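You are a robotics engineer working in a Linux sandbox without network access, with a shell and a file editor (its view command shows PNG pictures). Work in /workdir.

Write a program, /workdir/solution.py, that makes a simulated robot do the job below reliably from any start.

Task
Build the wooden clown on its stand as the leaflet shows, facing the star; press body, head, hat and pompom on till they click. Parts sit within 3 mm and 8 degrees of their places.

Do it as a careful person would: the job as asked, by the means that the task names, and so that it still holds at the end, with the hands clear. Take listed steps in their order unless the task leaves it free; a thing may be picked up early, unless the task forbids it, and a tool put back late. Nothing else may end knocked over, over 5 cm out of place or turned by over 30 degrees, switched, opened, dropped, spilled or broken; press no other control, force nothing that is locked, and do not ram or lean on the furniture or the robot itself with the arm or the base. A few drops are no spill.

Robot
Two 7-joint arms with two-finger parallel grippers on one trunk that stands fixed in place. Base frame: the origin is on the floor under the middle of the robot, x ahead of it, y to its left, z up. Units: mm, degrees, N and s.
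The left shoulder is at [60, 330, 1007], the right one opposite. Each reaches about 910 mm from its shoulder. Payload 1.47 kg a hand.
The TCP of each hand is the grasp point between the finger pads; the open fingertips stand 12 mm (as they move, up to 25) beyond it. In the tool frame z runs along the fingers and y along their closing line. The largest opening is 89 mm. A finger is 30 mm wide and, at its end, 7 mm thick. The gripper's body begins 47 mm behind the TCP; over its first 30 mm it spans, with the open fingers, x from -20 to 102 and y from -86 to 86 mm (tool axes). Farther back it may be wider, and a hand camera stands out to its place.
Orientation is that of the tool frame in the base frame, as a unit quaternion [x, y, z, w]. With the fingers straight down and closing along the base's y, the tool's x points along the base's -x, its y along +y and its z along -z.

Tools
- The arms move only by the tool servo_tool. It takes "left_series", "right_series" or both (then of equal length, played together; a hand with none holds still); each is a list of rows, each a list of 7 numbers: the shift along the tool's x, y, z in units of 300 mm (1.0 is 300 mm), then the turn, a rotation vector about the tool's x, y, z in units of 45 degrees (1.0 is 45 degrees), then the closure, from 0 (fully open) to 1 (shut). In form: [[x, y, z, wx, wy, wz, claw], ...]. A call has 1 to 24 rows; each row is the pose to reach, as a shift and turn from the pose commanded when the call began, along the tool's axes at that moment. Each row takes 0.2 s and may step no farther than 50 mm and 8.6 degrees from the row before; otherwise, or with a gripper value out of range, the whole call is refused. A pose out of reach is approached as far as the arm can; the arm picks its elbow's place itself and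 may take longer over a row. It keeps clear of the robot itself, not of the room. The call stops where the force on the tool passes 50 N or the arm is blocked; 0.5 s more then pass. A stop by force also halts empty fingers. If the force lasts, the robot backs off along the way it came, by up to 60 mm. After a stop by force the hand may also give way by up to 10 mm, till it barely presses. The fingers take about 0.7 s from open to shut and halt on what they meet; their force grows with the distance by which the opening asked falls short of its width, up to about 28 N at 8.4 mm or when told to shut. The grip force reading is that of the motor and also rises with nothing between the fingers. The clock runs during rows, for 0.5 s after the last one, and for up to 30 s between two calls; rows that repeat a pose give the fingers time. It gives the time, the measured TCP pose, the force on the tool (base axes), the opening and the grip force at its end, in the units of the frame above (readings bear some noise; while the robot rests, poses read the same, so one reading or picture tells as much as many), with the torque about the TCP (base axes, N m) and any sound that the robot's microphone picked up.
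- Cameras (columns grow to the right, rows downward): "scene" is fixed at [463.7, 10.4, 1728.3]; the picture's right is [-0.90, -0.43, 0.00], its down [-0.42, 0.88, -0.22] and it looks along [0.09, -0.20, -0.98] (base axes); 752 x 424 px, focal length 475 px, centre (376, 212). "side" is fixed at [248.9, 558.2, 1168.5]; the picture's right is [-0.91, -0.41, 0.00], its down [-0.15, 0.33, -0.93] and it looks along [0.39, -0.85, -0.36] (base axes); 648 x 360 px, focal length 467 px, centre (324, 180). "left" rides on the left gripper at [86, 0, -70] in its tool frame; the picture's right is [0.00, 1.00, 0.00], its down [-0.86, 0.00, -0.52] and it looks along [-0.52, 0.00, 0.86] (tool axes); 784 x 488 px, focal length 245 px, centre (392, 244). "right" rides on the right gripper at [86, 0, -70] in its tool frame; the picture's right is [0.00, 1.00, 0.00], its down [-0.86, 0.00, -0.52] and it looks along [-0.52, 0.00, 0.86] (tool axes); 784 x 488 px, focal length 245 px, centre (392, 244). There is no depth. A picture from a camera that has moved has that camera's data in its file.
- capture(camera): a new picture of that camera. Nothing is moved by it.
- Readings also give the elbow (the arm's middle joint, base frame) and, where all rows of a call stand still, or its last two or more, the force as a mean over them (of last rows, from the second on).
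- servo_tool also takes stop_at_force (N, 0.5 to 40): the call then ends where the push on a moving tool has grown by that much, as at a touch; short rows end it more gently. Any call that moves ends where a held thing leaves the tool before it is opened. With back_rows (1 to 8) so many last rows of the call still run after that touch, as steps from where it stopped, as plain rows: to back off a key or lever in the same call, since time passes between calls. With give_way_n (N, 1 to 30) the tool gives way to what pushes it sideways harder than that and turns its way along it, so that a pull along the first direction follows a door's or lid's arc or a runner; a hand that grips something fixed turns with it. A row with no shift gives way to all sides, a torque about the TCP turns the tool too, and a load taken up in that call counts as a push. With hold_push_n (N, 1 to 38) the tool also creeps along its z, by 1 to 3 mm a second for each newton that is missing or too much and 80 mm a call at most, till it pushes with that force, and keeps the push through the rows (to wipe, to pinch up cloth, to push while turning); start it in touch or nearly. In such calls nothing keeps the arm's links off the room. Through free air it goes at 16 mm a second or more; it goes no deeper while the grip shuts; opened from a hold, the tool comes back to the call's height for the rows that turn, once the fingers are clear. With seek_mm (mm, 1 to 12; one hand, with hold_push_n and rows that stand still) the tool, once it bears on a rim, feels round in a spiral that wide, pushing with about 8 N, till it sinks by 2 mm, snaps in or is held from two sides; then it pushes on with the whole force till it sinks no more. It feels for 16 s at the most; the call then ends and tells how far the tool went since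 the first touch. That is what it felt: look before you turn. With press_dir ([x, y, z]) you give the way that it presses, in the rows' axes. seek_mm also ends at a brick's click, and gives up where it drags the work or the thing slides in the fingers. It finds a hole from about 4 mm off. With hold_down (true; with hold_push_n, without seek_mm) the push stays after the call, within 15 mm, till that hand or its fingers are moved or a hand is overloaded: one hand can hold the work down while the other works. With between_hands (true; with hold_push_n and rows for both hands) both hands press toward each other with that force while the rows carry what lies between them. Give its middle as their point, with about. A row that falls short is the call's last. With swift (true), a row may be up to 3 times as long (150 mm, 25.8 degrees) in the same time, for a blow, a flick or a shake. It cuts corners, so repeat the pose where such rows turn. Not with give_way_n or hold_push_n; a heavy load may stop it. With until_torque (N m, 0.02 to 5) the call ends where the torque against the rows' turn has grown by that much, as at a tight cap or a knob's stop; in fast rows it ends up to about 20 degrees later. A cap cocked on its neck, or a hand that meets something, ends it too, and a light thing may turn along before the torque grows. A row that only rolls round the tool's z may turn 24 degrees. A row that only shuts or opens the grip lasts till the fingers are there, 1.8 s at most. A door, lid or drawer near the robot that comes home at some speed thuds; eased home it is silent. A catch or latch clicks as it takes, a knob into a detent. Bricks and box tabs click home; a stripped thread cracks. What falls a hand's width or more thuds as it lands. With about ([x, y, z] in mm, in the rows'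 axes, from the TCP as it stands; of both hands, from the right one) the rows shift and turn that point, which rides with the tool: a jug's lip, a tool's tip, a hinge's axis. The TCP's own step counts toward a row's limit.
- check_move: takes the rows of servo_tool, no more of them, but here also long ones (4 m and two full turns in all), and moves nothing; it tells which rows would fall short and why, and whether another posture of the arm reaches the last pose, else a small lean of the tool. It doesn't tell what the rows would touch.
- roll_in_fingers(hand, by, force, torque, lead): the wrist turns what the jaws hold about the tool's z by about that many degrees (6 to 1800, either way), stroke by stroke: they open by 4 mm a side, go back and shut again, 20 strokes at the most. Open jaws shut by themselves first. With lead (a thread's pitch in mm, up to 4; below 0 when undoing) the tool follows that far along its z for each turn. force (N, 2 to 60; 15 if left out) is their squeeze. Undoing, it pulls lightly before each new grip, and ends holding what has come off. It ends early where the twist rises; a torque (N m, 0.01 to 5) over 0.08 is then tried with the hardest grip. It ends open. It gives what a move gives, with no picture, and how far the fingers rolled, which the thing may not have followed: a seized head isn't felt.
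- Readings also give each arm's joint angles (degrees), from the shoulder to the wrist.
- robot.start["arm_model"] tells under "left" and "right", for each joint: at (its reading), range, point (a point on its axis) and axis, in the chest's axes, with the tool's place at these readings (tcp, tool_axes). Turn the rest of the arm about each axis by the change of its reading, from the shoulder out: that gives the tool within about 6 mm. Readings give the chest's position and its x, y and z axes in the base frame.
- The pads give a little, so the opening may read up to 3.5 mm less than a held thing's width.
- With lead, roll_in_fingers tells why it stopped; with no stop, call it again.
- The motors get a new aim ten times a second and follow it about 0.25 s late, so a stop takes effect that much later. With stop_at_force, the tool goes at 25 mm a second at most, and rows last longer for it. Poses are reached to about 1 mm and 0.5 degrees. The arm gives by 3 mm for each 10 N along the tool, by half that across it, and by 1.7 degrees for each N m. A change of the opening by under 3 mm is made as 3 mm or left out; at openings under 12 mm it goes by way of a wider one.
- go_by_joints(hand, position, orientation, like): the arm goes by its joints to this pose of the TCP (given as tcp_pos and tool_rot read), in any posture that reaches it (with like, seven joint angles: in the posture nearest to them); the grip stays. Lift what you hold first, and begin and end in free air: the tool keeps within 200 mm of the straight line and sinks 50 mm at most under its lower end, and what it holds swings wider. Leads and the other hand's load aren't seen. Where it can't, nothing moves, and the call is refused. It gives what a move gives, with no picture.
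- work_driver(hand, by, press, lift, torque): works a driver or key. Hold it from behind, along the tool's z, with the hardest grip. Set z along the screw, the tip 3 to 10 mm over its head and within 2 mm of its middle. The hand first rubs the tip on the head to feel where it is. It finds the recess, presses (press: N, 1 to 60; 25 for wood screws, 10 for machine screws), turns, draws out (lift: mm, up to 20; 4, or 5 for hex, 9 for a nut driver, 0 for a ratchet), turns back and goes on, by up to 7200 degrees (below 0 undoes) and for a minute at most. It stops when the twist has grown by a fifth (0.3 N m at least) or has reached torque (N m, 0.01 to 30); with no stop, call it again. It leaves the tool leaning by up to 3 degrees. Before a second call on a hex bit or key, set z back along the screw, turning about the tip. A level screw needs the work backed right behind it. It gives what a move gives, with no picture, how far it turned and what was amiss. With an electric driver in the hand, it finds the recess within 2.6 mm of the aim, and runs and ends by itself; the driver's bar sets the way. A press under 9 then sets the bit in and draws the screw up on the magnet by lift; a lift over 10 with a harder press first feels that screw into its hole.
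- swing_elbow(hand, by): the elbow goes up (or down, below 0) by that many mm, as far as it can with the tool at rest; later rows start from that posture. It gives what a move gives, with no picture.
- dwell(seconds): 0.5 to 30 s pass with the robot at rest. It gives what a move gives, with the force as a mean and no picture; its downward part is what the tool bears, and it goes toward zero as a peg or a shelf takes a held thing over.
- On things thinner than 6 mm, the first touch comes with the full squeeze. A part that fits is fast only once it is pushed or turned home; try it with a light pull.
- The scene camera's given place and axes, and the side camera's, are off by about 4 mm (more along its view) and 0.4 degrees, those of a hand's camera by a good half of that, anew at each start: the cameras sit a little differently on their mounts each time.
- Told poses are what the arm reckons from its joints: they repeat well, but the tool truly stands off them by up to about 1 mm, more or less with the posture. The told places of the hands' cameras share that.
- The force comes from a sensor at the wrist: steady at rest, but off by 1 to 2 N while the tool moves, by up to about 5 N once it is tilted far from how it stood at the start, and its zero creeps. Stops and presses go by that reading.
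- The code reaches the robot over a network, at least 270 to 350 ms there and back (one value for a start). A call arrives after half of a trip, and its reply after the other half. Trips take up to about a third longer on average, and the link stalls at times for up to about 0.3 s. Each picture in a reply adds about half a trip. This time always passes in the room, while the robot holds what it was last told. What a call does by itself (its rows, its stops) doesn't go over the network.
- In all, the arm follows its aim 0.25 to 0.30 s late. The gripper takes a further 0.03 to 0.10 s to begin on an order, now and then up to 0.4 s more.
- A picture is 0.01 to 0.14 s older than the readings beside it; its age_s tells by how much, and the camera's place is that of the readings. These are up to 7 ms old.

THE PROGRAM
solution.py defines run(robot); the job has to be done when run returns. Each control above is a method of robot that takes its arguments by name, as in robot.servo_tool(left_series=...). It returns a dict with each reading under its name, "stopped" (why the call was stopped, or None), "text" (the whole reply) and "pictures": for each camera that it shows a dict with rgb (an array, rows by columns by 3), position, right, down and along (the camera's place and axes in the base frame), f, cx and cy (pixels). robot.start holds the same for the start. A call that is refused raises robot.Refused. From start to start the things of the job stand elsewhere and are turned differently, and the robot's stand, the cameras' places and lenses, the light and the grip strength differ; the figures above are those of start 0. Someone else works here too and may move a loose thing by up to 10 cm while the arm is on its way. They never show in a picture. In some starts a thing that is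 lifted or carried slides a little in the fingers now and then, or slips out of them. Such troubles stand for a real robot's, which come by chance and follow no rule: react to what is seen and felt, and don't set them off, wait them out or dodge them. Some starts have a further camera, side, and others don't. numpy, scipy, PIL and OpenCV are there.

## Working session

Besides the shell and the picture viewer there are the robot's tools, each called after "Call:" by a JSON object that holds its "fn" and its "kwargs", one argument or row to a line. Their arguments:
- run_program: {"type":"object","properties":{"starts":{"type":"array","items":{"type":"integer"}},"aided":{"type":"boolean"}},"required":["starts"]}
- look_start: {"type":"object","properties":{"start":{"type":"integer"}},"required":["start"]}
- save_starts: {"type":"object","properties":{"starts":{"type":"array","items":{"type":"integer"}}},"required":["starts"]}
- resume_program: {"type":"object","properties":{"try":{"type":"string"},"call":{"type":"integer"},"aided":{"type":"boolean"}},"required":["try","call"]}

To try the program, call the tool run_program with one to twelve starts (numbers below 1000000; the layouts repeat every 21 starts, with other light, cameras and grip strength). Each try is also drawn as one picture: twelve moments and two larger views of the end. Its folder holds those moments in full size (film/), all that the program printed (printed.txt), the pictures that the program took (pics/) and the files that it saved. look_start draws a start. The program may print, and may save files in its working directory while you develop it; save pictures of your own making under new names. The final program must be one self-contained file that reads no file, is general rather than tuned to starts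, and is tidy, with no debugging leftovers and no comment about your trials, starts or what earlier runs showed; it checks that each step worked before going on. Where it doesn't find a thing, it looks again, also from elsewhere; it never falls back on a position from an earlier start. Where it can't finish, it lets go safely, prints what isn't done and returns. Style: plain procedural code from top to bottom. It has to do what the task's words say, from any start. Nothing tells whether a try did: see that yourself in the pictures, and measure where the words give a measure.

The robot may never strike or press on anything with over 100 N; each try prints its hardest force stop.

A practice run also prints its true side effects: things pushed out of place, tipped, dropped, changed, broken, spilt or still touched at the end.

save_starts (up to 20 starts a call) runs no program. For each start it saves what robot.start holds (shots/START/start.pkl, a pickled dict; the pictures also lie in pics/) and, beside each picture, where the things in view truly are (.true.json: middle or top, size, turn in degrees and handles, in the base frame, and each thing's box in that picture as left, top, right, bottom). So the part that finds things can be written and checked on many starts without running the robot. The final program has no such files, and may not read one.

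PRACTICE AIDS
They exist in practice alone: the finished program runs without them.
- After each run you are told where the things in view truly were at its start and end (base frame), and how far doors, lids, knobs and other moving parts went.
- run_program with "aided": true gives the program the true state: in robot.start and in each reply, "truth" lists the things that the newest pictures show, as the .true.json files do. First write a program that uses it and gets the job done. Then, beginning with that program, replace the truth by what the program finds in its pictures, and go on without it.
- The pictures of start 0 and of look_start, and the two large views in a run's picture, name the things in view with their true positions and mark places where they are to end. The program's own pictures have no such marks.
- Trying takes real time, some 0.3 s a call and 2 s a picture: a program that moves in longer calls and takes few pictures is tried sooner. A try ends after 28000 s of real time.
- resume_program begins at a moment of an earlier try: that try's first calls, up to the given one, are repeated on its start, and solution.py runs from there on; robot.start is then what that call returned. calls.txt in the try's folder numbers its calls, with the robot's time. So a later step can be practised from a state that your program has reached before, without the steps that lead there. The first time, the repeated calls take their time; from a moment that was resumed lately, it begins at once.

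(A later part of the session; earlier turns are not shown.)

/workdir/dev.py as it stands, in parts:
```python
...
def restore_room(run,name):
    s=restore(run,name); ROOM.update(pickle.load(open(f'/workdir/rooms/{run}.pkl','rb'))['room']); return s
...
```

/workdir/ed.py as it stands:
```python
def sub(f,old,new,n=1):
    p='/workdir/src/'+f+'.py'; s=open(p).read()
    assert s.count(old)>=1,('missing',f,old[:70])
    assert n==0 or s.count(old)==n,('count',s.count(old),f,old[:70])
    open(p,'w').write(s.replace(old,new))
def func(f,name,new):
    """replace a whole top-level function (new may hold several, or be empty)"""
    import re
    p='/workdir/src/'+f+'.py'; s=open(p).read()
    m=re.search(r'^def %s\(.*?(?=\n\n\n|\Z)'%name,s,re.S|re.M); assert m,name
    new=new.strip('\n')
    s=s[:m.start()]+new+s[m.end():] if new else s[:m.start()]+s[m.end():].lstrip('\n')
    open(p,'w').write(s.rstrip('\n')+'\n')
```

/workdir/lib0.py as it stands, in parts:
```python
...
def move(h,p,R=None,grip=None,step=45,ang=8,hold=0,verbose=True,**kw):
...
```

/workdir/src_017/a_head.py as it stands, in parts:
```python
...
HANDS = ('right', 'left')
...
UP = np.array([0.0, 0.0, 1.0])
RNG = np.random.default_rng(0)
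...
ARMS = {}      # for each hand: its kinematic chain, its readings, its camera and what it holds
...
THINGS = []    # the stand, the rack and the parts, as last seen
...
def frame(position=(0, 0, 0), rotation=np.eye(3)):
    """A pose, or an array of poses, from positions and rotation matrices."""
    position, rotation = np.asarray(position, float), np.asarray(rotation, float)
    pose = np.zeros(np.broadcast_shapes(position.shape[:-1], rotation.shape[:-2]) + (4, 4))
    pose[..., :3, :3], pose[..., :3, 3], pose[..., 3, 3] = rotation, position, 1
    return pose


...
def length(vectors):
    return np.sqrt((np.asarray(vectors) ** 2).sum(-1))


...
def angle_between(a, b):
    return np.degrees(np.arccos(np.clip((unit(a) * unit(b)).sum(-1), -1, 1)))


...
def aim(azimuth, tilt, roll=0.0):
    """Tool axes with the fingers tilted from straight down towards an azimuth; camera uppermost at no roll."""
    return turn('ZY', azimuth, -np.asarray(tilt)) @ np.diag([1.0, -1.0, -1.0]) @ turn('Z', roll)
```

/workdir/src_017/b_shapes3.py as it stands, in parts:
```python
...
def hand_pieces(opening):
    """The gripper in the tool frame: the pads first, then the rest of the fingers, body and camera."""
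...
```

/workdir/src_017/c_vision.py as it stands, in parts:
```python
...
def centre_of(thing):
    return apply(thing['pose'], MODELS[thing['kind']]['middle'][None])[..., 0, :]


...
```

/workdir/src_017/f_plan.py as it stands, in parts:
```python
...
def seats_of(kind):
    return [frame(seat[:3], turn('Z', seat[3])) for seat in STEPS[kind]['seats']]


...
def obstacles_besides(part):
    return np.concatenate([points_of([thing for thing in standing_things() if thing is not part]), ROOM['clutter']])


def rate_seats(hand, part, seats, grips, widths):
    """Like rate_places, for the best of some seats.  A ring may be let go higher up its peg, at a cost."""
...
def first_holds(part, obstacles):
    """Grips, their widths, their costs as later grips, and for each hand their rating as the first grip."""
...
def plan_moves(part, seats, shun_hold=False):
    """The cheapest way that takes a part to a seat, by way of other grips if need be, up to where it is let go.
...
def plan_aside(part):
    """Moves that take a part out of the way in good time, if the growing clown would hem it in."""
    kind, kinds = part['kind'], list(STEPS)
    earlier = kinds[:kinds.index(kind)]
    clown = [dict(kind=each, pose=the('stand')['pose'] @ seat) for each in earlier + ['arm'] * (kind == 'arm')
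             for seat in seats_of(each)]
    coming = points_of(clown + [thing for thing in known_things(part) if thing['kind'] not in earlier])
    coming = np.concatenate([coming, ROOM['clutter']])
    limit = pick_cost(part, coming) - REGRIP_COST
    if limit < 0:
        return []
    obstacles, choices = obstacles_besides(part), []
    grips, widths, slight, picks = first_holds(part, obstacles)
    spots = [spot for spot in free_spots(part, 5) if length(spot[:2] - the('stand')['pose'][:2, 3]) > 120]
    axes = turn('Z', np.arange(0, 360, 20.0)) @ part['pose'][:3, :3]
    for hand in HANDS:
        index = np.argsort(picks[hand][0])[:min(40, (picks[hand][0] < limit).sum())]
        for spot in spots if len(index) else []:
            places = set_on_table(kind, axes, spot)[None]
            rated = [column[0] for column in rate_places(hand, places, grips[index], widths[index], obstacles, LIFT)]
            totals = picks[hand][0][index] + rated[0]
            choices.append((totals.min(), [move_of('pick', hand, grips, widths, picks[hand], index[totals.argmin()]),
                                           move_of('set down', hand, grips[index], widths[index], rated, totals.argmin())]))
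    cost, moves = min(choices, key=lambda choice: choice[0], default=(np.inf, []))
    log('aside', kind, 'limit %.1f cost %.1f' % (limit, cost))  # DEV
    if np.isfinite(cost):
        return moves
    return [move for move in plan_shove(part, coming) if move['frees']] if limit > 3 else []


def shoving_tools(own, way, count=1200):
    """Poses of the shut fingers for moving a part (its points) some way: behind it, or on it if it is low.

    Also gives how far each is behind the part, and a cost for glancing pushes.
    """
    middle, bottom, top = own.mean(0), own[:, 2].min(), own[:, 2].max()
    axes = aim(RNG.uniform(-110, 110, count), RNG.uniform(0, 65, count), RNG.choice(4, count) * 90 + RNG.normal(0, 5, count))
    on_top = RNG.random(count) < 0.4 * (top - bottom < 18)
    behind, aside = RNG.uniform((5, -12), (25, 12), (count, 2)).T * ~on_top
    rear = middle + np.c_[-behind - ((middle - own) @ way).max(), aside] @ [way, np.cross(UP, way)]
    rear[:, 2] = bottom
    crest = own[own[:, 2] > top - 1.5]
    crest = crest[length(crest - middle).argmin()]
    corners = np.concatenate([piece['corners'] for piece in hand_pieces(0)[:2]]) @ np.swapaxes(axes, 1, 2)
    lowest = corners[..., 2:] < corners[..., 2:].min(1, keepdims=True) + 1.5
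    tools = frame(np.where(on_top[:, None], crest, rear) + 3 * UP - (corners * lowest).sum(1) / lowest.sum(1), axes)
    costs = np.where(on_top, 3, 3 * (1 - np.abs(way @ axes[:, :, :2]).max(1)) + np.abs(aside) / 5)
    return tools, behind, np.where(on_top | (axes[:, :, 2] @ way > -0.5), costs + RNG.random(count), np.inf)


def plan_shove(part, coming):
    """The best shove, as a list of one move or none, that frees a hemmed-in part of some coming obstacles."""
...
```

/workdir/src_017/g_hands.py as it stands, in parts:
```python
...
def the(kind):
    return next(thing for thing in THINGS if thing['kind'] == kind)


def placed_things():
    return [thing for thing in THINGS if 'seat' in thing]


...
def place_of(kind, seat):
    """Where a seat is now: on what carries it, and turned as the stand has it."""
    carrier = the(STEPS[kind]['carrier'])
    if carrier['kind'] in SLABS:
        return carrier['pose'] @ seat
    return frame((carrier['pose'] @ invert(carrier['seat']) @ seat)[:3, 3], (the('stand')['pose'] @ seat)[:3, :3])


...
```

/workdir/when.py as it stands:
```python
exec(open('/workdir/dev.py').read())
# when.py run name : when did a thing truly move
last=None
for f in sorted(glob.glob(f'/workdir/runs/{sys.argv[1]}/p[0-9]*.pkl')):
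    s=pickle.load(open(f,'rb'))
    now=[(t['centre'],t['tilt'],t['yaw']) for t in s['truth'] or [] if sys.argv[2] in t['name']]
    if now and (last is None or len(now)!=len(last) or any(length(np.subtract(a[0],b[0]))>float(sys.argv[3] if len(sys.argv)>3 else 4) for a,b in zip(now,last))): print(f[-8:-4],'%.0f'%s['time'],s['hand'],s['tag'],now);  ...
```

View /tmp/a.png

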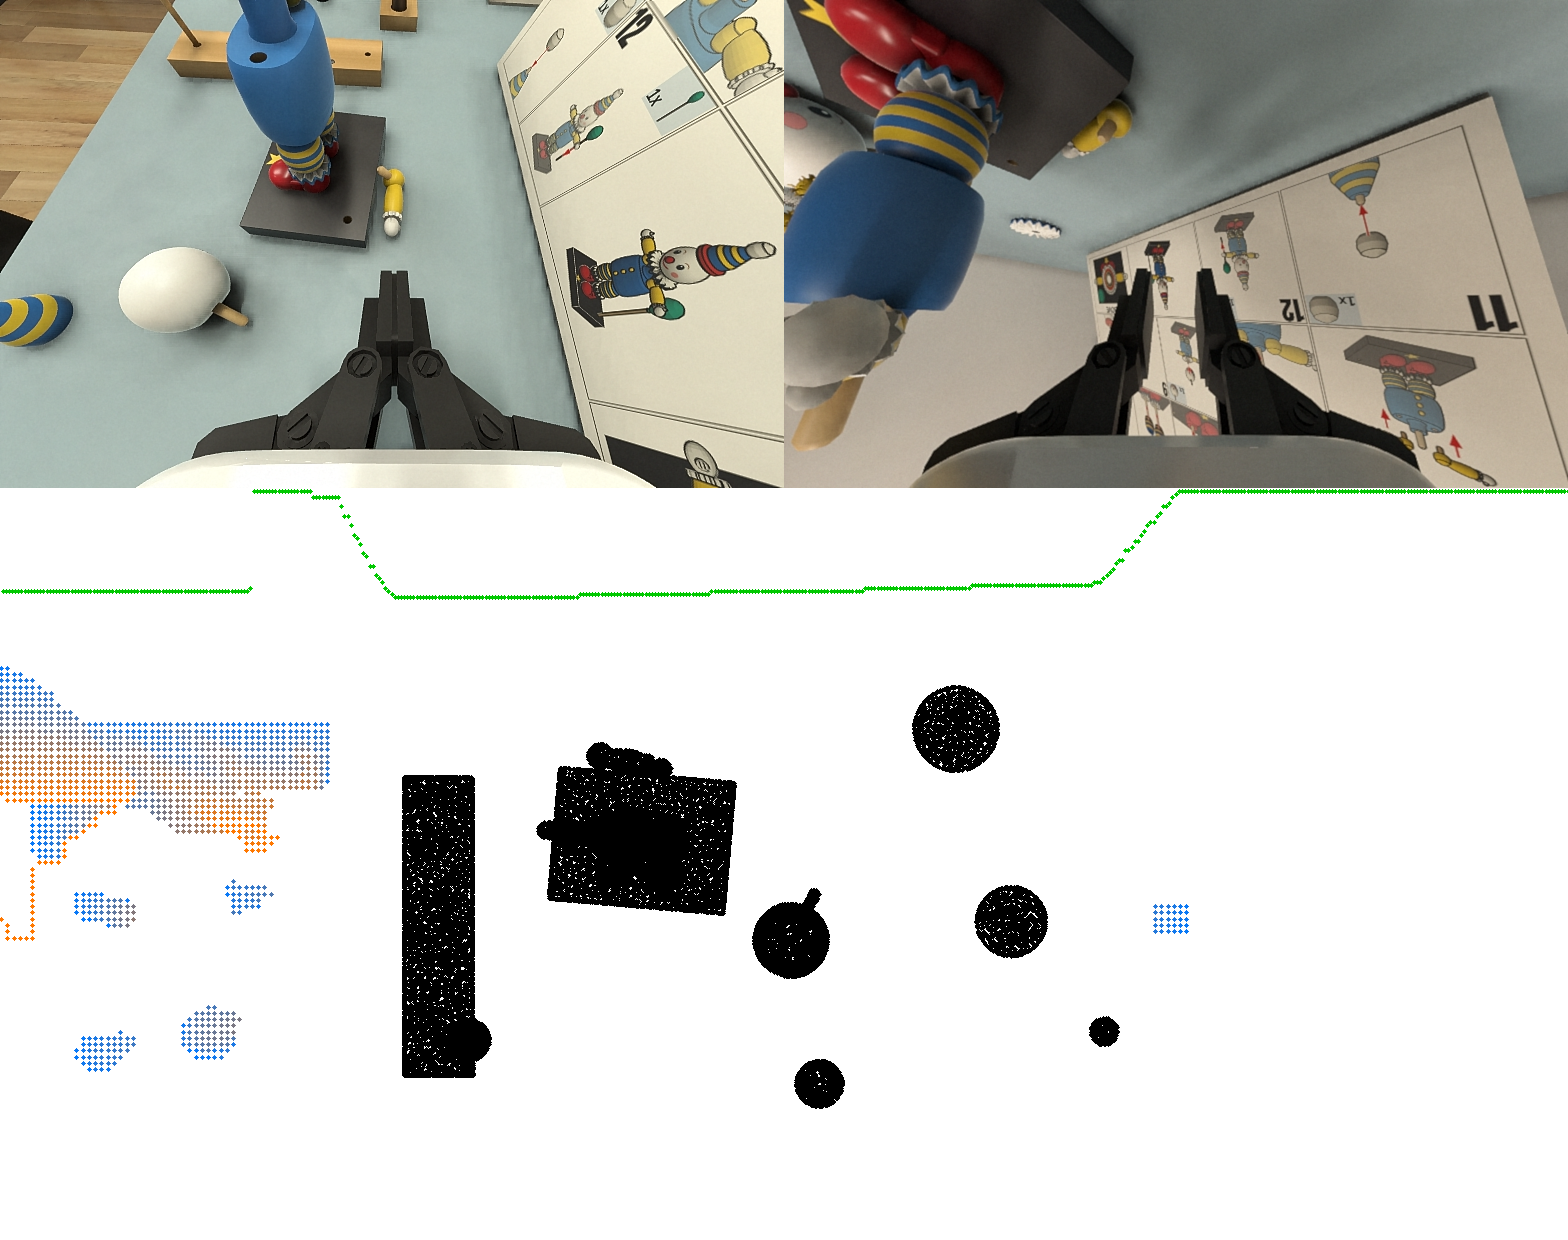

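```bash
cd /workdir && grep -E "\] (aside|shove |room|move balloon|plan )" runs/017_start16/log.txt | cut -c1-250 | head -40; sed -n 1,140p src/d_arms.py
```

```text
[99|38] room 490.0 -488.0 850.0 clutter 4372 found 16 rack 1.89 stand 1.46 balloon 1.90 body 1.60 head 1.65 ruff 1.61 hair 1.93 hat 1.39 shoe 1.79 shoe 1.76 arm 1.71 arm 1.66 bead 1.29 bead 1.21 frill 1.21 pompom 1.68 frill 0.00
[99|41] aside arm limit inf cost inf
[99|45] plan shoe right total 3.6 first 1.6 grips 768 27
[188|50] plan shoe left total 6.1 first 4.1 grips 768 37
[256|57] aside arm limit inf cost inf
[256|60] shove 85.0 75.0 right  cost 26.6
[336|65] plan frill left total 2.6 first 1.4 grips 104 4
[398|71] plan frill right total 2.6 first 1.4 grips 104 14
[469|78] aside arm limit inf cost inf
[469|80] shove 85.0 75.0 right  cost 27.4
[469|84] plan bead right total 1.7 first 0.9 grips 104 14
[547|91] plan bead left total 1.8 first 0.9 grips 104 14
[627|100] aside arm limit inf cost inf
[627|111] plan body right total 9.7 first 1.1 grips 378 128
[786|129] shove 85.0 35.0 right  cost -16.5
[786|131] shove 115.0 75.0 right  cost -12.3
[786|133] shove 145.0 75.0 right  cost -12.0
[786|135] shove 175.0 40.0 right  cost -11.3
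[850|144] plan arm right total 13.7 first 4.6 grips 4436 136
[989|176] shove 85.0 75.0 right  cost 24.4
[989|191] move balloon {10: np.float64(inf), -75: np.float64(6.244032207735509)}
[989|199] plan balloon right total 0.3 first 0.3 grips 227 71
[1087|223] shove 85.0 75.0 right  cost 8.5
[1195|358] move balloon {82: np.float64(9.285531005247476), 10: np.float64(inf)}
[1195|368] plan balloon right total 0.4 first 0.4 grips 227 94
[1319|380] plan balloon right total 0.0 first 0.0 grips 228 1
[1416|397] plan touch balloon right cost 0.3 tilt 40
[1474|520] move balloon {10: np.float64(11.511887201111719), -75: np.float64(inf)}
[1518|529] plan balloon right total 0.3 first 0.3 grips 227 73
[1616|539] plan touch balloon right cost 0.4 tilt 38
[1663|544] plan touch balloon right cost 0.4 tilt 47
# ---------------------------------------------------------------- arms

JOINT_LOW = np.array([-165, -105, -165, 30, -165, -75, -168.0])
JOINT_HIGH = np.array([165, 108, 165, 170, 165, 140, 168.0])
LINK_RADII = np.array([65, 65, 68, 62, 62, 58, 52, 46, 42, 48, 56, 54, 56, 48, 46.0])
RAISES = ((40, 0, 0), (90, 0, 0), (0, 0, 60), (40, 50, 0), (150, 30, 0), (90, 90, 0), (30, 0, 130))   # up, in, back
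EMPTY = 1.5            # fingers that shut further than this hold nothing


class Setback(Exception):
    """A step did not work as planned and has to be planned anew."""


class NoWay(Setback):
    """An arm was not moved, as no free way was found for it."""


def take_readings(reply):
    for hand in HANDS:
        ARMS[hand].update(
            pose=frame(reply[hand + '_tcp_pos'], Rotation.from_quat(reply[hand + '_tool_rot']).as_matrix()),
            joints=np.array(reply[hand + '_joint angles']), opening=reply[hand + '_width'],
            force=np.array(reply[hand + '_force']))
    LINK['time'] = reply['time']  # DEV
    heard = reply.get('text', '').partition('heard:')[2].partition('\n')[0]
    if heard: log('HEARD', heard)  # DEV
    LINK['clicks'] = LINK.get('clicks', 0) + ('snap' in heard or 'click' in heard)
    return reply


def load_arms(start):
    chest = np.array(start['chest position'])
    for hand in HANDS:
        model = start['arm_model'][hand]
        axes = unit(np.array(model['axis'], float))
        tool = Rotation.from_matrix(np.array(model['tool_axes']).T).as_matrix()
        ARMS[hand] = dict(zero=np.array(model['at']), axes=axes, pivots=np.array(model['point']) + chest,
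                          skews=np.array([np.cross(np.eye(3), axis) for axis in axes]),
                          tool=frame(np.array(model['tcp']) + chest, tool),
                          claw=0.0, mount=np.eye(4), load=None, trail=[], barred=[])
    take_readings(start)


def forward(hand, joints):
    """Tool poses for rows of joint angles, with a point on each joint's axis and that axis."""
    arm = ARMS[hand]
    angles = np.radians(np.atleast_2d(joints) - arm['zero'])[..., None, None]
    rotation, shift = np.tile(np.eye(3), (len(angles), 1, 1)), 0
    pivots, axes = [], []
    for i, skew in enumerate(arm['skews']):
        pivots.append(rotation @ arm['pivots'][i] + shift)
        axes.append(rotation @ arm['axes'][i])
        rotation = rotation @ (np.eye(3) + np.sin(angles[:, i]) * skew + (1 - np.cos(angles[:, i])) * (skew @ skew))
        shift = pivots[-1] - rotation @ arm['pivots'][i]
    return frame(shift, rotation) @ arm['tool'], np.stack(pivots, 1), np.stack(axes, 1)


def inverse(hand, poses, seed=None, rounds=30):
    """Joint angles for tool poses, and which are reached.  The elbow is kept upright and off the wall."""
    poses = poses.reshape(-1, 4, 4)
    joints = np.tile([0.0, 30, 0, 80, 0, 45, 0], (len(poses), 1))
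    if seed is None:
        side = 1 if hand == 'right' else -1
        joints[:, 0] = side * heading(poses[:, :3, 3] - 200 * poses[:, :3, 2] - ARMS[hand]['pivots'][0])
        rest = np.swapaxes(forward(hand, joints)[0][:, :3, :3], 1, 2) @ poses[:, :3, :3]
        roll = np.arctan2(rest[:, 1, 0] - rest[:, 0, 1], rest[:, 0, 0] + rest[:, 1, 1])
        joints[:, 6] = np.clip(side * np.degrees(roll), -165, 165)
    else:
        joints[:] = seed
    for step in range(rounds):
        now, pivots, axes = forward(hand, joints)
        error = np.c_[(poses[:, :3, 3] - now[:, :3, 3]) / 250,
                      np.radians(to_vector(poses[:, :3, :3] @ np.swapaxes(now[:, :3, :3], 1, 2)))]
        columns = np.concatenate([np.cross(axes, now[:, None, :3, 3] - pivots) / 250, axes], 2)
        jacobian = np.swapaxes(columns, 1, 2)
        early = step < rounds - 6
        pull = -np.radians(joints) * [0, 0, 0.3, 0, 0.09, 0, 0] * (early and seed is None)
        if early and hand == 'right':
            forearm = pivots[:, 3] + 40 * axes[:, 4] - 72 * axes[:, 3]
            inward = np.cross(axes[:, :3], forearm[:, None] - pivots[:, :3])[..., 1]
            pull[:, :3] += inward * np.maximum(0, ROOM['wall'] + 135 - forearm[:, 1:2]) / 50000
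        damped = jacobian @ columns + np.eye(6) * (0.01 if early else 1e-4)
        change = columns @ np.linalg.solve(damped, error[..., None] - jacobian @ pull[..., None])
        change = np.degrees(change[..., 0] + pull)
        change *= np.minimum(1, 20 / (np.abs(change).max(1, keepdims=True) + 1e-9))
        joints = np.clip(joints + change, JOINT_LOW, JOINT_HIGH)
    now = forward(hand, joints)[0]
    return joints, (length(poses[:, :3, 3] - now[:, :3, 3]) < 1) & (np.abs(poses - now)[:, :3, :3].max((1, 2)) < 0.006)


def strain(joints):
    """Grows from nothing as postures near a joint's limit, a straight arm or a wrist bent far back."""
    slack = np.minimum(joints - JOINT_LOW, JOINT_HIGH - joints)
    return (np.maximum(0, 1 - slack / 20) ** 2).sum(-1) + (np.maximum(0, -35 - joints[..., 5]) / 20) ** 2


def link_balls(hand, joints):
    """Tool poses, and the centres of balls (with LINK_RADII) that cover the arm."""
    poses, pivots, axes = forward(hand, joints)
    side = 1 if hand == 'left' else -1
    shoulder, elbow, wrist = pivots[:, 1], pivots[:, 3], pivots[:, 4]
    upper, fore, elbow_out, wrist_out = (side * axes[:, i] * sign for i, sign in ((2, -1), (4, -1), (3, 1), (5, 1)))
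    flange, knuckle = (poses[:, :3, 3] - back * poses[:, :3, 2] for back in (150, 250))
    return poses, np.stack([
        shoulder + 130 * upper, shoulder + 215 * upper, elbow - 20 * elbow_out, elbow + 72 * elbow_out,
        wrist - 310 * fore + 55 * elbow_out, wrist - 245 * fore + 20 * elbow_out, wrist - 180 * fore,
        wrist - 120 * fore + 55 * wrist_out, wrist - 60 * fore + 80 * wrist_out, wrist + 70 * wrist_out,
        wrist - 15 * wrist_out, (wrist + knuckle) / 2, knuckle, (knuckle + flange) / 2, flange], 1)


def edge_gap(points, lean=0.0):
    """How far points are from the side wall and from the foot of the leaflets, or from their leaning face."""
    ahead = np.interp(points[..., 1], *ROOM['leaflet']) - points[..., 0]
    return np.minimum(points[..., 1] - ROOM['wall'], 0.96 * ahead + lean * (points[..., 2] - ROOM['top']))


def room_gap(points):
    """How far points are from the table top, the side wall and the leaflets."""
    return np.minimum(points[..., 2] - ROOM['top'], edge_gap(points, 0.28))


def trunk_gap(points):
    """How far points are from the robot's trunk, which lies between, behind and below the shoulders."""
    mirrored = np.stack([points[..., 0], np.abs(points[..., 1]), points[..., 2]], -1)
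    return length(np.maximum(mirrored - ARMS['left']['pivots'][1], 0)) - 75


def hand_points(opening):
    opening = round(opening)
    if ('skin', opening) not in MODELS:
        pieces = hand_pieces(opening)
        MODELS['skin', opening] = np.concatenate([surface(pieces[:6], 4)[0], surface(pieces[6:], 9)[0]]
                                                 + [piece['corners'] for piece in pieces])
    return MODELS['skin', opening]


def hand_gap(poses, opening, points, most=60.0, webbed=False):
    """How far a hand at each of these poses stays from some points, up to most.

    A webbed hand also fills the space through which its fingers shut.
```

```bash
cd /workdir && ./lg 017_start16 2 1124 1147 | cut -c1-220; sed -n 140,429p src/d_arms.py | grep -n "^def " ; sed -n '/^def glide/,/^def /p' src/d_arms.py
```

```text
[1124|225] picture p154 right arm shove
[1124|225] still there? arm support 0.88 of 105 moved [-0.2 0.1 -0. ] [0.5 0.1 0.4] <err [ 0.5 -0.9 -0.6] tilt 137/136 yaw 0>
[1127|225] glide right [ 753.4 -119.7 790.4] err [ 1.8 -1.7 0.9] F [ 0. 0.5 -0.8] w 0.0 
[1129|225] glide right [751.6 -91.5 770. ] err [-0.2 0.2 0.4] F [ 0.2 0.2 -0.6] w 0.0 
[1134|225] glide right [759.5 -4.2 769.8] err [ 0.4 0.1 -0.2] F [ 0.3 0.5 -1. ] w 0.0 
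[1137|225] glide right [758.9 -42.2 796.2] err [-0.1 0.9 -0.7] F [-0.1 0.5 -0.9] w 0.0 
[1139|225] hop right [ 642.9 -194.8 1055. ] q [ -1. 14. 4. 93. 33. 65. -62.] dq [ 0. -0. -0. 0. 0. -0. 0.] None
[1142|225] hop right [ 400. -330. 1090.] q [-11. -44. 7. 140. 9. 65. -13.] dq [ 0. -0. 0. 0. -0. -0. 0.] None
[1146|226] hop left [753.4 0.1 871.5] q [18. 52. 6. 65. 19. 42. 87.] dq [ 0. 0. -1. -0. 1. 0. 0.] None
22:def points_of(things, spacing=None):
28:def known_things(*but):
32:def standing_things():
36:def arm_gaps(hand, joints, obstacles, other_joints=None):
55:def free_gaps(hand, joints, obstacles, other_joints=None):
78:def all_obstacles():
82:def leg_is_free(hand, start, end, obstacles):
97:def way_out(hand, joints):
113:def get_clear(hand):
120:def waypoints(hand, ends, obstacles, count):
137:def route(hand, goal, patience):
172:def hop_size(hand, start, end, most):
184:def travel(hand, goal, patience=400):
226:def carry_loads(reply):
241:def glide(hand, goals, stride=25.0, rest=0, **options):
265:def set_opening(hand, opening):
271:def snapshot(hand):
286:def picture_from(shot):
def glide(hand, goals, stride=25.0, rest=0, **options):
    """Moves the tool along straight lines through some poses, by at most stride mm a row."""
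    arm = ARMS[hand]
    here, way = arm['pose'], []
    for goal in goals:
        shift, swing = goal[:3, 3] - here[:3, 3], to_vector(goal[:3, :3] @ here[:3, :3].T)
        count = int(max(1, np.ceil(length(shift) / stride), np.ceil(length(swing) / 5)))
        shares = np.arange(1, count + 1)[:, None] / count
        way += list(frame(here[:3, 3] + shares * shift, from_vector(shares * swing) @ here[:3, :3]))
        here = goal
    way += [here] * rest
    here = arm['pose']
    while way:
        steps = invert(here) @ np.array(way[:24])
        rows = np.c_[steps[:, :3, 3] / 300, to_vector(steps[:, :3, :3]) / 45, np.full(len(steps), arm['claw'])]
        reply = take_readings(LINK['robot'].servo_tool(**{hand + '_series': rows.tolist()}, **options))
        here, way = way[:24][-1], way[24:]
        log('glide', hand, arm['pose'][:3, 3], 'err', arm['pose'][:3, 3] - here[:3, 3], 'F', arm['force'], 'w', arm['opening'], (reply['stopped'] or '')[:90])  # DEV
        carry_loads(reply)
        if reply['stopped']:
            break
    return reply


def set_opening(hand, opening):
```

```bash
cd /workdir && cat > /tmp/e.py <<'E'
from ed import *
func('f_plan','shoving_tools','''def shoving_tools(own, way, count=1500):
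    """Poses of the shut fingers for moving a part (its points) some way: behind it, or on it if it is low.

    Also gives how far each is behind the part, and a cost for narrow or glancing pushes.
    """
    middle, bottom, across = own.mean(0), own[:, 2].min(), np.cross(UP, way)
    crest = own[(own[:, 2] - 0.1 * length((own - middle)[:, :2]) ** 2).argmax()]
    axes = aim(RNG.uniform(-110, 110, count), RNG.uniform(0, 65, count), RNG.choice(4, count) * 90 + RNG.normal(0, 5, count))
    on_top = RNG.random(count) < 0.5 * (crest[2] - bottom < 18)
    behind, aside = RNG.uniform((5, -12), (25, 12), (count, 2)).T * ~on_top
    rear = middle + np.c_[-behind - ((middle - own) @ way).max(), aside] @ [way, across]
    rear[:, 2] = bottom
    corners = np.concatenate([piece['corners'] for piece in hand_pieces(0)[:2]]) @ np.swapaxes(axes, 1, 2)
    lowest = corners[..., 2:] < corners[..., 2:].min(1, keepdims=True) + 1.5
    tools = frame(np.where(on_top[:, None], crest, rear) + 3 * UP - (corners * lowest).sum(1) / lowest.sum(1), axes)
    costs = np.where(on_top, 3, 5 * (1 - np.abs(axes[:, :, 0] @ across)) + np.abs(aside) / 6)
    return tools, behind, np.where(on_top | (axes[:, :, 2] @ way > -0.5), costs + RNG.random(count), np.inf)
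''')
sub('f_plan',"return [move for move in plan_shove(part, coming) if move['frees']] if limit > 3 else []","return [move for move in plan_shove(part, coming) if move['frees'] or np.isinf(limit)] if limit > 3 else []")
E
./py /tmp/e.py; cat > /tmp/t1.py <<'E'
from dev import *
for name in ('p013','p154','p160'):
    s=restore_room('017_start16',name)
    for h in HANDS: ARMS[h]['joints']=ARMS[h]['parked']; ARMS[h]['load']=None
    part=min([t for t in THINGS if t['kind']=='arm' and 'seat' not in t],key=lambda t:length(centre_of(t)-(746,-20,750)))
    print(name,centre_of(part),[t['kind'] for t in placed_things()])
    t0=time.time()
    m=plan_aside(part) if name=='p013' else plan_shove(part,obstacles_besides(part))
    print([(x['action'],x['hand'],x.get('stroke'),x.get('on_top'),x.get('frees'),x['tool'][:3,2] if 'tool' in x else '') for x in m],time.time()-t0)
E
./py /tmp/t1.py 2>&1 | tail -40
```

```text
p013 [748.69 -30.8  746.14] []
[0|3] aside arm limit inf cost inf
[0|6] shove -94.0 50.0 right on top cost 4.0
[0|8] shove -64.0 75.0 right on top cost -1.4
[0|11] shove -34.0 75.0 right on top cost 1.7
[0|13] shove -4.0 65.0 right on top cost 19.8
[0|16] shove 26.0 75.0 left on top cost 20.0
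[0|18] shove 56.0 75.0 left on top cost 21.9
[0|21] shove 86.0 75.0 left on top cost 25.4
[('shove', 'right', array([ 32.77, -67.46,  -0.  ]), np.True_, np.True_, array([ 0.09,  0.74, -0.67]))] 20.869609355926514
p154 [749.19 -32.09 747.93] ['body', 'shoe', 'shoe', 'arm', 'bead', 'bead', 'frill', 'frill']
[0|25] shove -95.0 75.0 right on top cost -6.3
[0|28] shove -65.0 75.0 right on top cost -3.6
[0|31] shove -35.0 75.0 right on top cost -2.4
[0|35] shove -5.0 65.0 right on top cost 1.1
[0|39] shove 25.0 75.0 right on top cost -0.1
[0|43] shove 55.0 75.0 right on top cost 5.2
[0|47] shove 85.0 75.0 right  cost 11.5
[('shove', 'right', array([ -6.42, -74.72,  -0.  ]), np.True_, np.True_, array([ 0.17,  0.65, -0.74]))] 27.259546279907227
p160 [745.32   0.34 747.2 ] ['body', 'shoe', 'shoe', 'arm', 'bead', 'bead', 'frill', 'frill']
[0|51] shove -95.0 75.0 right on top cost 0.0
[('shove', 'right', array([ -6.42, -74.72,  -0.  ]), np.True_, np.True_, array([ 0.07,  0.68, -0.73]))] 15.790175676345825
```

```bash
cd /workdir && ./lg 017_start14 1 1500 2400 | grep -v -E "fitted|hold |line up|route|spin " | cut -c1-190 | awk '/no hand gets/{n++; if(n>2) next} {print}' | head -60; ls runs/017_start14/p*.png | tail -1
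```

```text
[1517|217] inspected pompom score 1.37 <err [-0.6 -0.4 -0.1] tilt 0/0 yaw 0>
[1517|217] plan pompom right total 2.4 first 1.1 grips 104 4
[1517|217] == pompom pick right tilt 45 width 17.0
[1527|218] still there? pompom support 0.89 of 41 moved [-0.1 0. 0. ] [-0. 0. -0.2] <err [-0.7 -0.4 -0.1] tilt 0/0 yaw 0>
[1533|218] gripped pompom opening 16.8 of 17.0
[1535|218] == pompom mount right tilt 45 width 17.0
[1544|218] still there? stand support 0.79 of 22 moved [-0.3 -0.5 0. ] [ 0. -0. 0.1] <err [-0.6 -1.4 -0.4] tilt 0/0 yaw 0>
[1597|230] HEARD snap
[1597|230] pressed F [-0.2 -0.3 2.9] moved [ 1.1 0.7 -1.2] asked [ 0. -0.1 -4.4] CLICK
[1602|230] hanging support 0.59 against 0.62 <err [-1. -1.7 1.7] tilt 12/1 yaw 0>
[1602|241] plan balloon left total 0.8 first 0.6 grips 227 78
[1602|241] == balloon pick left tilt 40 width 4.9
[1628|241] still there? balloon support 0.95 of 90 moved [0.4 0.7 0.2] [-0.4 -0.3 -0.6] <err [ 0.7 -0.4 -0.6] tilt 4/5 yaw 0>
[1634|241] gripped balloon opening 4.8 of 4.9
[1638|241] == balloon mount left tilt 45 width 4.9
[1644|242] still there? stand support 0.74 of 22 moved [ 0.8 1.3 -0. ] [-0. -0. -0.1] <err [-0. 0.2 -0.4] tilt 0/0 yaw 0>
[1678|245] SETBACK the balloon missed its peg
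[1708|249] hanging support 0.67 against 0.68 <err [-0.9 -0.1 -1. ] tilt 0/1 yaw -1>
[1708|251] hanging support 0.19 against 0.68 <err [-30. 14.3 4.7] tilt 15/6 yaw 132>
[1708|251] hanging support 0.22 against 0.16 <err [ 1.1 -0.7 5.8] tilt 11/1 yaw 0>
[1775|256] inspected balloon score 1.74 <err [-1. -0.4 0.4] tilt 83/84 yaw 0>
[1775|256] found again balloon [ 554.8 -201.5 751. ] score 1.74 <err [-1. -0.4 0.4] tilt 83/84 yaw 0>
[1815|260] hanging support 0.63 against 0.61 <err [-0.9 -1.4 -0.8] tilt 3/1 yaw 0>
[1815|275] SETBACK no hand gets at the balloon
[1815|291] SETBACK no hand gets at the balloon
runs/017_start14/p247.png
```

```bash
cd /workdir && ./lg 017_start14 2 1644 1680 | grep -v -E "hop|route|watch" | cut -c1-230; cat > /tmp/t1.py <<'E'
from dev import *
s=restore_room('017_start14','p247')
for h in HANDS: ARMS[h]['joints']=ARMS[h]['parked']; ARMS[h]['load']=None
part=the('balloon'); print(part['pose'], part.get('misses'))
ob=obstacles_besides(part)
grips,widths,slight,picks=first_holds(part,ob)
print(len(grips),np.isfinite(slight).sum(),{h:(np.isfinite(picks[h][0]).sum(),picks[h][0].min()) for h in HANDS})
seats=[place_of('balloon',s) for s in seats_of('balloon')]
n=np.isfinite(slight).sum()
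for h in HANDS:
    c=rate_seats(h,part,seats,grips[:n],widths[:n])[0]
    ang=angle_between(grips[:n,:3,2],-UP)
    print(h,'mount',[(int(round(a)),int(w),round(x,1)) for a,w,x in sorted(set(zip(ang[np.isfinite(c)].round(),widths[:n][np.isfinite(c)],c[np.isfinite(c)].round(0))))])
    c=picks[h][0][:n]
    print(h,'pick',[(int(round(a)),int(w),round(x,1)) for a,w,x in sorted(set(zip(ang[np.isfinite(c)].round(),widths[:n][np.isfinite(c)],c[np.isfinite(c)].round(0))))])
print(plan_moves(part,seats))
E
./py /tmp/t1.py 2>&1 | tail -40 | cut -c1-900
```

```text
[1644|242] glide left [719.7 -4. 819.7] err [-0.1 0.9 -0.4] F [-0.1 0.8 0. ] w 4.8 
[1644|242] picture p227 left balloon mount
[1644|242] still there? stand support 0.74 of 22 moved [ 0.8 1.3 -0. ] [-0. -0. -0.1] <err [-0. 0.2 -0.4] tilt 0/0 yaw 0>
[1652|243] picture p228 right balloon mount
[1663|243] picture p229 right balloon mount
[1663|243] picture p230 left balloon mount
[1663|244] rival score 1.53 support 0.90 against 1.53 0.89 <err [0.2 0.2 1.1] tilt 1/1 yaw 0>
[1663|244] rival score 1.52 support 0.88 against 1.53 0.89 <err [0.2 0.2 1.4] tilt 1/1 yaw 0>
[1663|244] hold balloon 3 support 0.89 of 275 score 1.53 shift [ 0.9 0.2 -1.5] turn [-0.3 -0.5 -0.2] <err [0.2 0.2 0.8] tilt 1/1 yaw 0> 
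[1663|244] fitted balloon 0.89/275 <err [0.1 0.2 0.7] tilt 1/1 yaw 0> stand 0.92/227 <err [-0.5 0.2 -0.2] tilt 0/0 yaw 0> spread [0.3 0.3 0.3 0.2 0.2 1.1]
[1663|244] line up: shift [ 0.4 -0.5 -11.2] swing 0.8
[1666|244] glide left [720.8 -5.1 808.8] err [ 0.1 -0.9 0.2] F [0. 0.9 0. ] w 4.8 
[1667|244] glide left [720.3 -3.5 809.1] err [-0.4 0.7 0.5] F [-0.4 0.8 0. ] w 4.8 
[1667|244] picture p231 right balloon mount
[1667|244] picture p232 left balloon mount
[1667|244] rival score 1.36 support 0.88 against 1.36 0.88 <err [-0.1 -0.3 1.1] tilt 1/1 yaw 0>
[1667|244] rival score 1.33 support 0.88 against 1.36 0.88 <err [-0.1 -0.8 1.2] tilt 2/1 yaw 0>
[1667|244] hold balloon 2 support 0.88 of 197 score 1.36 shift [ 0.4 0. -0.2] turn [-0.2 0.6 -0.3] <err [-0.1 -0.4 1.1] tilt 1/1 yaw 0> 
[1667|244] fitted balloon 0.88/197 <err [-0.1 -0.5 1.2] tilt 1/1 yaw 0> stand 0.85/141 <err [-0.8 0. -0.2] tilt 0/0 yaw -0> spread [0.3 0.4 0.3 0.8 0.2 1.1]
[1667|244] line up: shift [ 0.2 -0.7 -0.1] swing 1.3
[1670|244] glide left [720.5 -4.9 808.4] err [-0.1 -1.2 0. ] F [-0.3 0.7 0.2] w 4.8 
[1671|244] glide left [719.9 -3.5 808.8] err [-0.7 0.2 0.4] F [-0.2 0.8 0.3] w 4.8 
[1673|244] glide left [721. -3.8 805.2] err [ 0.4 -0.1 7.8] F [0.3 0.5 1. ] w 4.8 stopped in row 6 (left hand): the force on the tool changed by as much as was asked; the c
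[1675|244] glide left [720.7 -3.6 805.2] err [0.1 0.1 7.8] F [0.2 0.6 1.1] w 4.8 stopped in row 4 (left hand): the force on the tool changed by as much as was asked; the c
[1675|244] picture p233 right balloon mount
[1675|244] picture p234 left balloon mount
[1675|244] rival score 1.34 support 0.88 against 1.34 0.88 <err [-0.5 -0.5 1. ] tilt 1/1 yaw 0>
[1675|245] rival score 1.34 support 0.88 against 1.34 0.88 <err [-0.7 -1.4 1.1] tilt 1/1 yaw 0>
[1675|245] hold balloon 2 support 0.88 of 204 score 1.34 shift [-0.1 -0.1 -0. ] turn [ 0. -0.3 0.1] <err [-0.5 -0.5 1.1] tilt 1/1 yaw 0> 
[1675|245] fitted balloon 0.88/204 <err [-0.6 -0.8 1. ] tilt 0/1 yaw 0> stand 0.86/139 <err [-0.8 0. -0.2] tilt 0/0 yaw 0> spread [0.3 0.4 0.3 0.8 0.2 1.1]
[1675|245] descended balloon side 0.7 height 12.4 of 0 tilt 0.4 spin 0.0 hand [ 0.2 0.7 12.5] F [0.2 0.6 1.1]
[1678|245] glide left [720.2 -3.3 818.2] err [-0.6 -0.2 -0.2] F [ 0.1 0.9 -0.1] w 4.8 
[1678|245] SETBACK the balloon missed its peg
[[  -0.      0.36   -0.93  629.59]
 [  -0.32    0.88    0.35 -229.3 ]
 [   0.95    0.3     0.11  741.85]
 [   0.      0.      0.      1.  ]] 0
227 227 {'right': (np.int64(28), np.float64(0.5819160147695038)), 'left': (np.int64(12), np.float64(0.6857472677724048))}
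right mount [(60, 4, np.float64(1.0)), (60, 4, np.float64(2.0)), (75, 4, np.float64(2.0)), (75, 4, np.float64(3.0))]
right pick [(30, 26, np.float64(1.0)), (45, 26, np.float64(1.0)), (45, 26, np.float64(2.0)), (60, 26, np.float64(1.0)), (60, 26, np.float64(2.0)), (75, 26, np.float64(1.0)), (90, 4, np.float64(1.0)), (90, 26, np.float64(1.0)), (105, 26, np.float64(1.0)), (105, 26, np.float64(2.0)), (120, 26, np.float64(2.0)), (135, 26, np.float64(5.0))]
left mount [(30, 4, np.float64(0.0)), (30, 4, np.float64(1.0)), (30, 4, np.float64(2.0)), (30, 4, np.float64(3.0)), (45, 4, np.float64(0.0)), (45, 4, np.float64(1.0)), (45, 4, np.float64(2.0)), (45, 4, np.float64(3.0)), (45, 4, np.float64(4.0)), (60, 4, np.float64(0.0)), (60, 4, np.float64(1.0)), (75, 4, np.float64(3.0)), (75, 4, np.float64(4.0))]
left pick [(45, 26, np.float64(1.0)), (45, 26, np.float64(3.0)), (60, 26, np.float64(1.0)), (60, 26, np.float64(2.0)), (75, 26, np.float64(1.0))]
[]
```

```bash
cd /workdir && cat > lean.py <<'E'
import sys,glob,pickle,re,numpy as np
def rel(t,s):
    a=np.radians(s['yaw']); d=np.array(t['centre'][:2])-s['centre'][:2]
    return np.array([d[0]*np.cos(a)+d[1]*np.sin(a),-d[0]*np.sin(a)+d[1]*np.cos(a)]),t['centre'][2]-740
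for run in sys.argv[1:]:
  for r in sorted(glob.glob(f'runs/{run}*')):
    out=[];last=None;stand=None
    for f in sorted(glob.glob(r+'/p*.pkl'))[100:]:
        s=pickle.load(open(f,'rb')); T={t['name']:t for t in s['truth'] or []}
        stand=T.get('doll stand',stand)
        if 'clown head' in T and stand and abs(rel(T['clown head'],stand)[1]-151)<2.5 and np.hypot(*rel(T['clown head'],stand)[0])<9:
            held=any(v is not None for v in s['loads'].values())
            key=(s['tag'].split()[0]+'*'*held,T['clown head']['tilt'])
            if key!=last: out.append('%s %d'%key)
            last=key
        for n in ('pompom','clown hat'):
            if n in T and stand and rel(T[n],stand)[1]>180 and np.hypot(*rel(T[n],stand)[0])<9: globals()[n[-3:]]=(rel(T[n],stand)[0].round(1),T[n]['tilt'])
    print(r[5:],', '.join(out)[:230],'| hat',globals().pop('hat',''),'pom',globals().pop('pom',''))
E
./py lean.py 016 017 | sed 's/array//g'
```

```text
016_start1 head 1, hair 1, hair* 1, hair* 0, hair 0, hat 0, hat* 0, hat 0, pompom 0, pompom* 0, pompom 1, balloon 1, balloon* 1, balloon 1, check 1 | hat (([-0.3,  1. ]), 1) pom (([-0.6,  1.9]), 1)
016_start10 head 0, hair 0, hair* 0, hair 0, hat 0, hat* 0, hat 0, pompom 0, pompom* 0, pompom 0, pompom* 0, pompom 0, pompom* 0, pompom 2, balloon 2, balloon* 2, balloon* 1, balloon 1, balloon* 1, balloon* 0, balloon* 1, balloon* 0, balloon* | hat (([-1., -0.]), 1) pom (([-1., -0.]), 1)
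016_start11  | hat  pom 
016_start12 head 1, hair 1, hair* 1, hair* 0, hair 0, hat 0, hat* 0, hat 1, pompom 1, pompom* 1, pompom* 0, pompom 0, balloon 0, balloon* 0, balloon 0, check 0 | hat (([-0.,  1.]), 0) pom (([-0.,  1.]), 0)
016_start13 head 3, hair 3, hair* 3, hair* 2, hair 2, hat 2, hat* 2, hat* 1, hat 1, pompom 1, pompom* 1, pompom 2, balloon 2, balloon* 2, balloon 2, balloon* 2, balloon 1, check 1 | hat (([-2. , -0.1]), 1) pom (([-2. , -0.1]), 1)
016_start20 head 4, hair 4, hair* 4, hair* 3, hair 3, hat 3, hat* 3, hat* 2, hat 1, pompom 1, pompom* 1, pompom 1, pompom* 1, pompom 1, balloon 1, balloon* 1, balloon 1, balloon* 1, balloon 1, balloon* 1, balloon 1, pompom 1, pompom* 1, pompo | hat (([-2., -1.]), 2) pom (([-2., -1.]), 2)
016_start3 head 3, hair 3, hair* 3, hair* 2, hair 2, hat 2, hat* 2, hat 2, pompom 2, pompom* 2, pompom* 1, pompom 1, balloon 1, balloon* 1, balloon 1, balloon* 1, balloon 1, check 1 | hat (([0., 1.]), 1) pom (([0., 1.]), 1)
016_start4 head 4, hair 4, hair* 4, hair* 2, hair 2, hat 2, hat* 2, hat 1, pompom 1, pompom* 1, pompom 2, balloon 2, balloon* 2, balloon* 1, balloon 1, check 1 | hat (([-0.1,  1. ]), 1) pom (([-0.1,  1. ]), 1)
016_start7 head 1, hair 1, hair* 1, hair 1, hat 1, hat* 1, hat 1, pompom 1, pompom* 1, pompom 1, balloon 1, balloon* 1, balloon 1, check 1 | hat (([ 0.4, -0.9]), 1) pom (([ 0.4, -0.9]), 1)
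016_start8 head 0, hair 0, hair* 0, hair 0, hat 0, hat* 0, hat 1, pompom 1, pompom* 1, pompom 1, balloon 1, balloon* 1, balloon 1, check 1 | hat (([1., 1.]), 1) pom (([1., 1.]), 1)
017_start10 head 1, hair 1, hair* 1, hair* 2, hair* 3, hair 2, hair* 2, hair* 1, hair 1, hat 1, hat* 1, hat 0, pompom 0, pompom* 0, pompom 0, pompom* 0, pompom 0, pompom* 0, pompom* 1, pompom 4 | hat (([4.1, 2.9]), 4) pom (([5.1, 3.8]), 4)
017_start11 head 3, hair 3, hair* 3, hair* 1, hair 1, hat 1, hat* 1, hat* 0, hat 1, pompom 1, pompom* 1, pompom 2, balloon 2, balloon* 2, balloon 2, check 2 | hat (([0., 2.]), 2) pom (([1., 2.]), 2)
017_start14 head 1, hair 1, hair* 1, hair 1, hat 1, hat* 1, hat 0, pompom 0, pompom* 0, pompom* 1, pompom 1, balloon 1, balloon* 1, check* 1, check 1 | hat (([1., 0.]), 1) pom (([1., 0.]), 1)
017_start15 head 1, hair 1, hair* 1, hair 1, hat 1, hat* 1, hat 0, pompom 0, pompom* 0, pompom 1, balloon 1, balloon* 1, balloon 1, check 1 | hat (([ 0.1, -1. ]), 1) pom (([ 0.1, -1. ]), 1)
017_start16  | hat  pom 
017_start17 head 0, hair 0, hair* 0, hair* 1, hair 1, hat 1, hat* 1, hat 0, pompom 0, pompom* 0, pompom 1, balloon 1, balloon* 1, balloon 1, check 1 | hat (([-1. , -0.1]), 1) pom (([-1. , -0.1]), 1)
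017_start18 head 0, hair 0, hair* 0, hair* 1, hair 1, hat 1, hat* 1, hat 2, pompom 2, pompom* 2, pompom* 1, pompom 1, balloon 1, balloon* 1, check* 1, check 1, balloon 1, balloon* 1, balloon 1, check 1 | hat (([-0.1,  1. ]), 1) pom (([-0.2,  2. ]), 1)
017_start19 head 0, hair 0, hair* 0, hair* 2, hair 2, hat 2, hat* 2, hat* 1, hat 1, pompom 1, pompom* 1, pompom 1, balloon 1, balloon* 1, balloon 1, check 1 | hat (([-0.7,  0.7]), 1) pom (([-0.7,  0.7]), 1)
017_start20 head 5, head 4, hair 4, hair* 4, hair* 3, hair 3, hat 3, hat* 3, hat 3, pompom 3, pompom* 3, pompom 3, balloon 3, balloon* 3, balloon 2, check 2 | hat (([ 2., -2.]), 2) pom (([ 3., -2.]), 2)
017_start5 head 3, hair 3, hair* 3, hair 3, hat 3, hat* 3, hat* 2, hat 1, pompom 1, pompom* 1, pompom* 0, pompom 0, balloon 0, balloon* 0, balloon 0, check 0 | hat (([0., 0.]), 0) pom (([0., 0.]), 0)
```

```bash
cd /workdir && ./lg 017_start10 0 1500 3000 | cut -c1-150 | head -50; ./py when.py 017_start10 "clown arm" | tail -8 | cut -c1-200
```

```text
[1505|225] == head pass right tilt 30 
[1544|230] == head mount right tilt 30 
[1612|238] HEARD snap
[1612|238] pressed F [2. 0.6 6.5] moved [-0.3 -0.3 -5.5] asked [ -1.8 -0.8 -13.2] CLICK
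[1617|238] SEAT head side 1.8 height -0.8 tilt 0.7 spin 0.6 None TRUE [ -0.1 -2. 151. ] tilt 1 yaw 0
[1617|240] == hair pick right tilt 30 
[1644|240] == hair mount right tilt 30 
[1690|244] SETBACK the hair is not seen in the right hand
[1723|251] found again hair [ 559.5 -188.1 761.8] score 1.42 <err [-2.5 -2.1 -0.2] tilt 91/90 yaw 0>
[1723|255] == hair pick right tilt 1 
[1744|255] SETBACK the hair has slid in the fingers
[1744|256] == hair mount right tilt 98 
[1769|259] SETBACK the hair has slid in the fingers
[1769|259] == hair mount right tilt 95 
[1817|263] SEAT hair side 1.4 height -1.3 tilt 0.7 spin 0.0 None TRUE [ 0. 1. 165.] tilt 1 yaw 168
[1817|264] == hat pick right tilt 15 
[1843|264] == hat mount right tilt 15 
[1881|269] HEARD snap
[1881|269] pressed F [-0.9 -0.4 4.6] moved [-1.3 -0.6 -1.2] asked [-0.1 -0.1 -4.4] CLICK
[1885|269] SEAT hat side 0.3 height 0.7 tilt 0.0 spin 0.0 None TRUE [ 0. 0. 186.] tilt 0 yaw 93
[1916|274] == pompom pick right tilt 45 
[1942|274] == pompom mount right tilt 45 
[1961|276] HEARD thud
[1964|276] SETBACK the pompom slipped out of the right hand
[1982|278] SEAT pompom side 1.3 height 1.1 tilt 0.1 spin 0.0 is off its peg TRUE [-212.8 -48.6 8. ] tilt 180 yaw -52
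[2109|292] found again pompom [643.1 81.5 746.6] score 1.60 <err [ 0.1 -0.5 -0.2] tilt 0/180 yaw 0>
[2132|348] == pompom shove left tilt 24 width None
[2200|352] found again pompom [619.5 88.9 746.7] score 1.41 <err [-0.5 -0.2 -0.1] tilt 0/147 yaw 0>
[2220|398] == pompom pick right tilt 6 
[2272|399] == pompom set down right tilt 62 
[2285|399] SETBACK the pompom has slid in the fingers
[2285|414] == pompom set down right tilt 68 
[2337|418] == pompom pick right tilt 7 
[2355|418] == pompom mount right tilt 105 
[2400|422] HEARD snap
[2400|422] SETBACK the pompom slipped out of the right hand
[2423|424] SEAT pompom side 4.1 height 0.4 tilt 0.2 spin 0.0 is off its peg TRUE [ 5.1 3.8 203. ] tilt 4 yaw -12
[2450|429] found again pompom [730.8 -87.3 766.1] score 1.38 <err [ 27.9 48. -176.3] tilt 64/4 yaw 0>
[2612|444] SETBACK the pompom is nowhere to be seen
[2762|458] SETBACK the pompom is nowhere to be seen
[2792|462] found again pompom [682.5 12.9 748.4] score 1.42 <err [ -20.8 147. -195. ] tilt 110/4 yaw 0>
[2978|477] SETBACK the pompom is nowhere to be seen
p159 1227 right arm pass [([568.0, -78.0, 811.0], 70, -31.0), ([699.0, -93.0, 840.0], 5, 90.0)]
p163 1253 left arm mount [([700.0, -168.0, 865.0], 4, -88.0), ([699.0, -93.0, 840.0], 5, 90.0)]
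p167 1273 right arm mount [([700.0, -166.0, 855.0], 3, -88.0), ([699.0, -93.0, 840.0], 5, 90.0)]
p169 1307 right arm pass [([565.0, -34.0, 821.0], 38, -129.0), ([699.0, -93.0, 840.0], 5, 90.0)]
p171 1323 left arm mount [([700.0, -167.0, 864.0], 2, -88.0), ([699.0, -93.0, 840.0], 5, 90.0)]
p175 1351 right arm mount [([700.0, -167.0, 855.0], 2, -88.0), ([699.0, -93.0, 840.0], 5, 90.0)]
p177 1359 right arm mount [([700.0, -167.0, 841.0], 2, -89.0), ([699.0, -92.0, 840.0], 6, 90.0)]
p222 1694 right hair mount [([696.0, -166.0, 840.0], 7, -101.0), ([703.0, -92.0, 840.0], 7, 75.0)]
```

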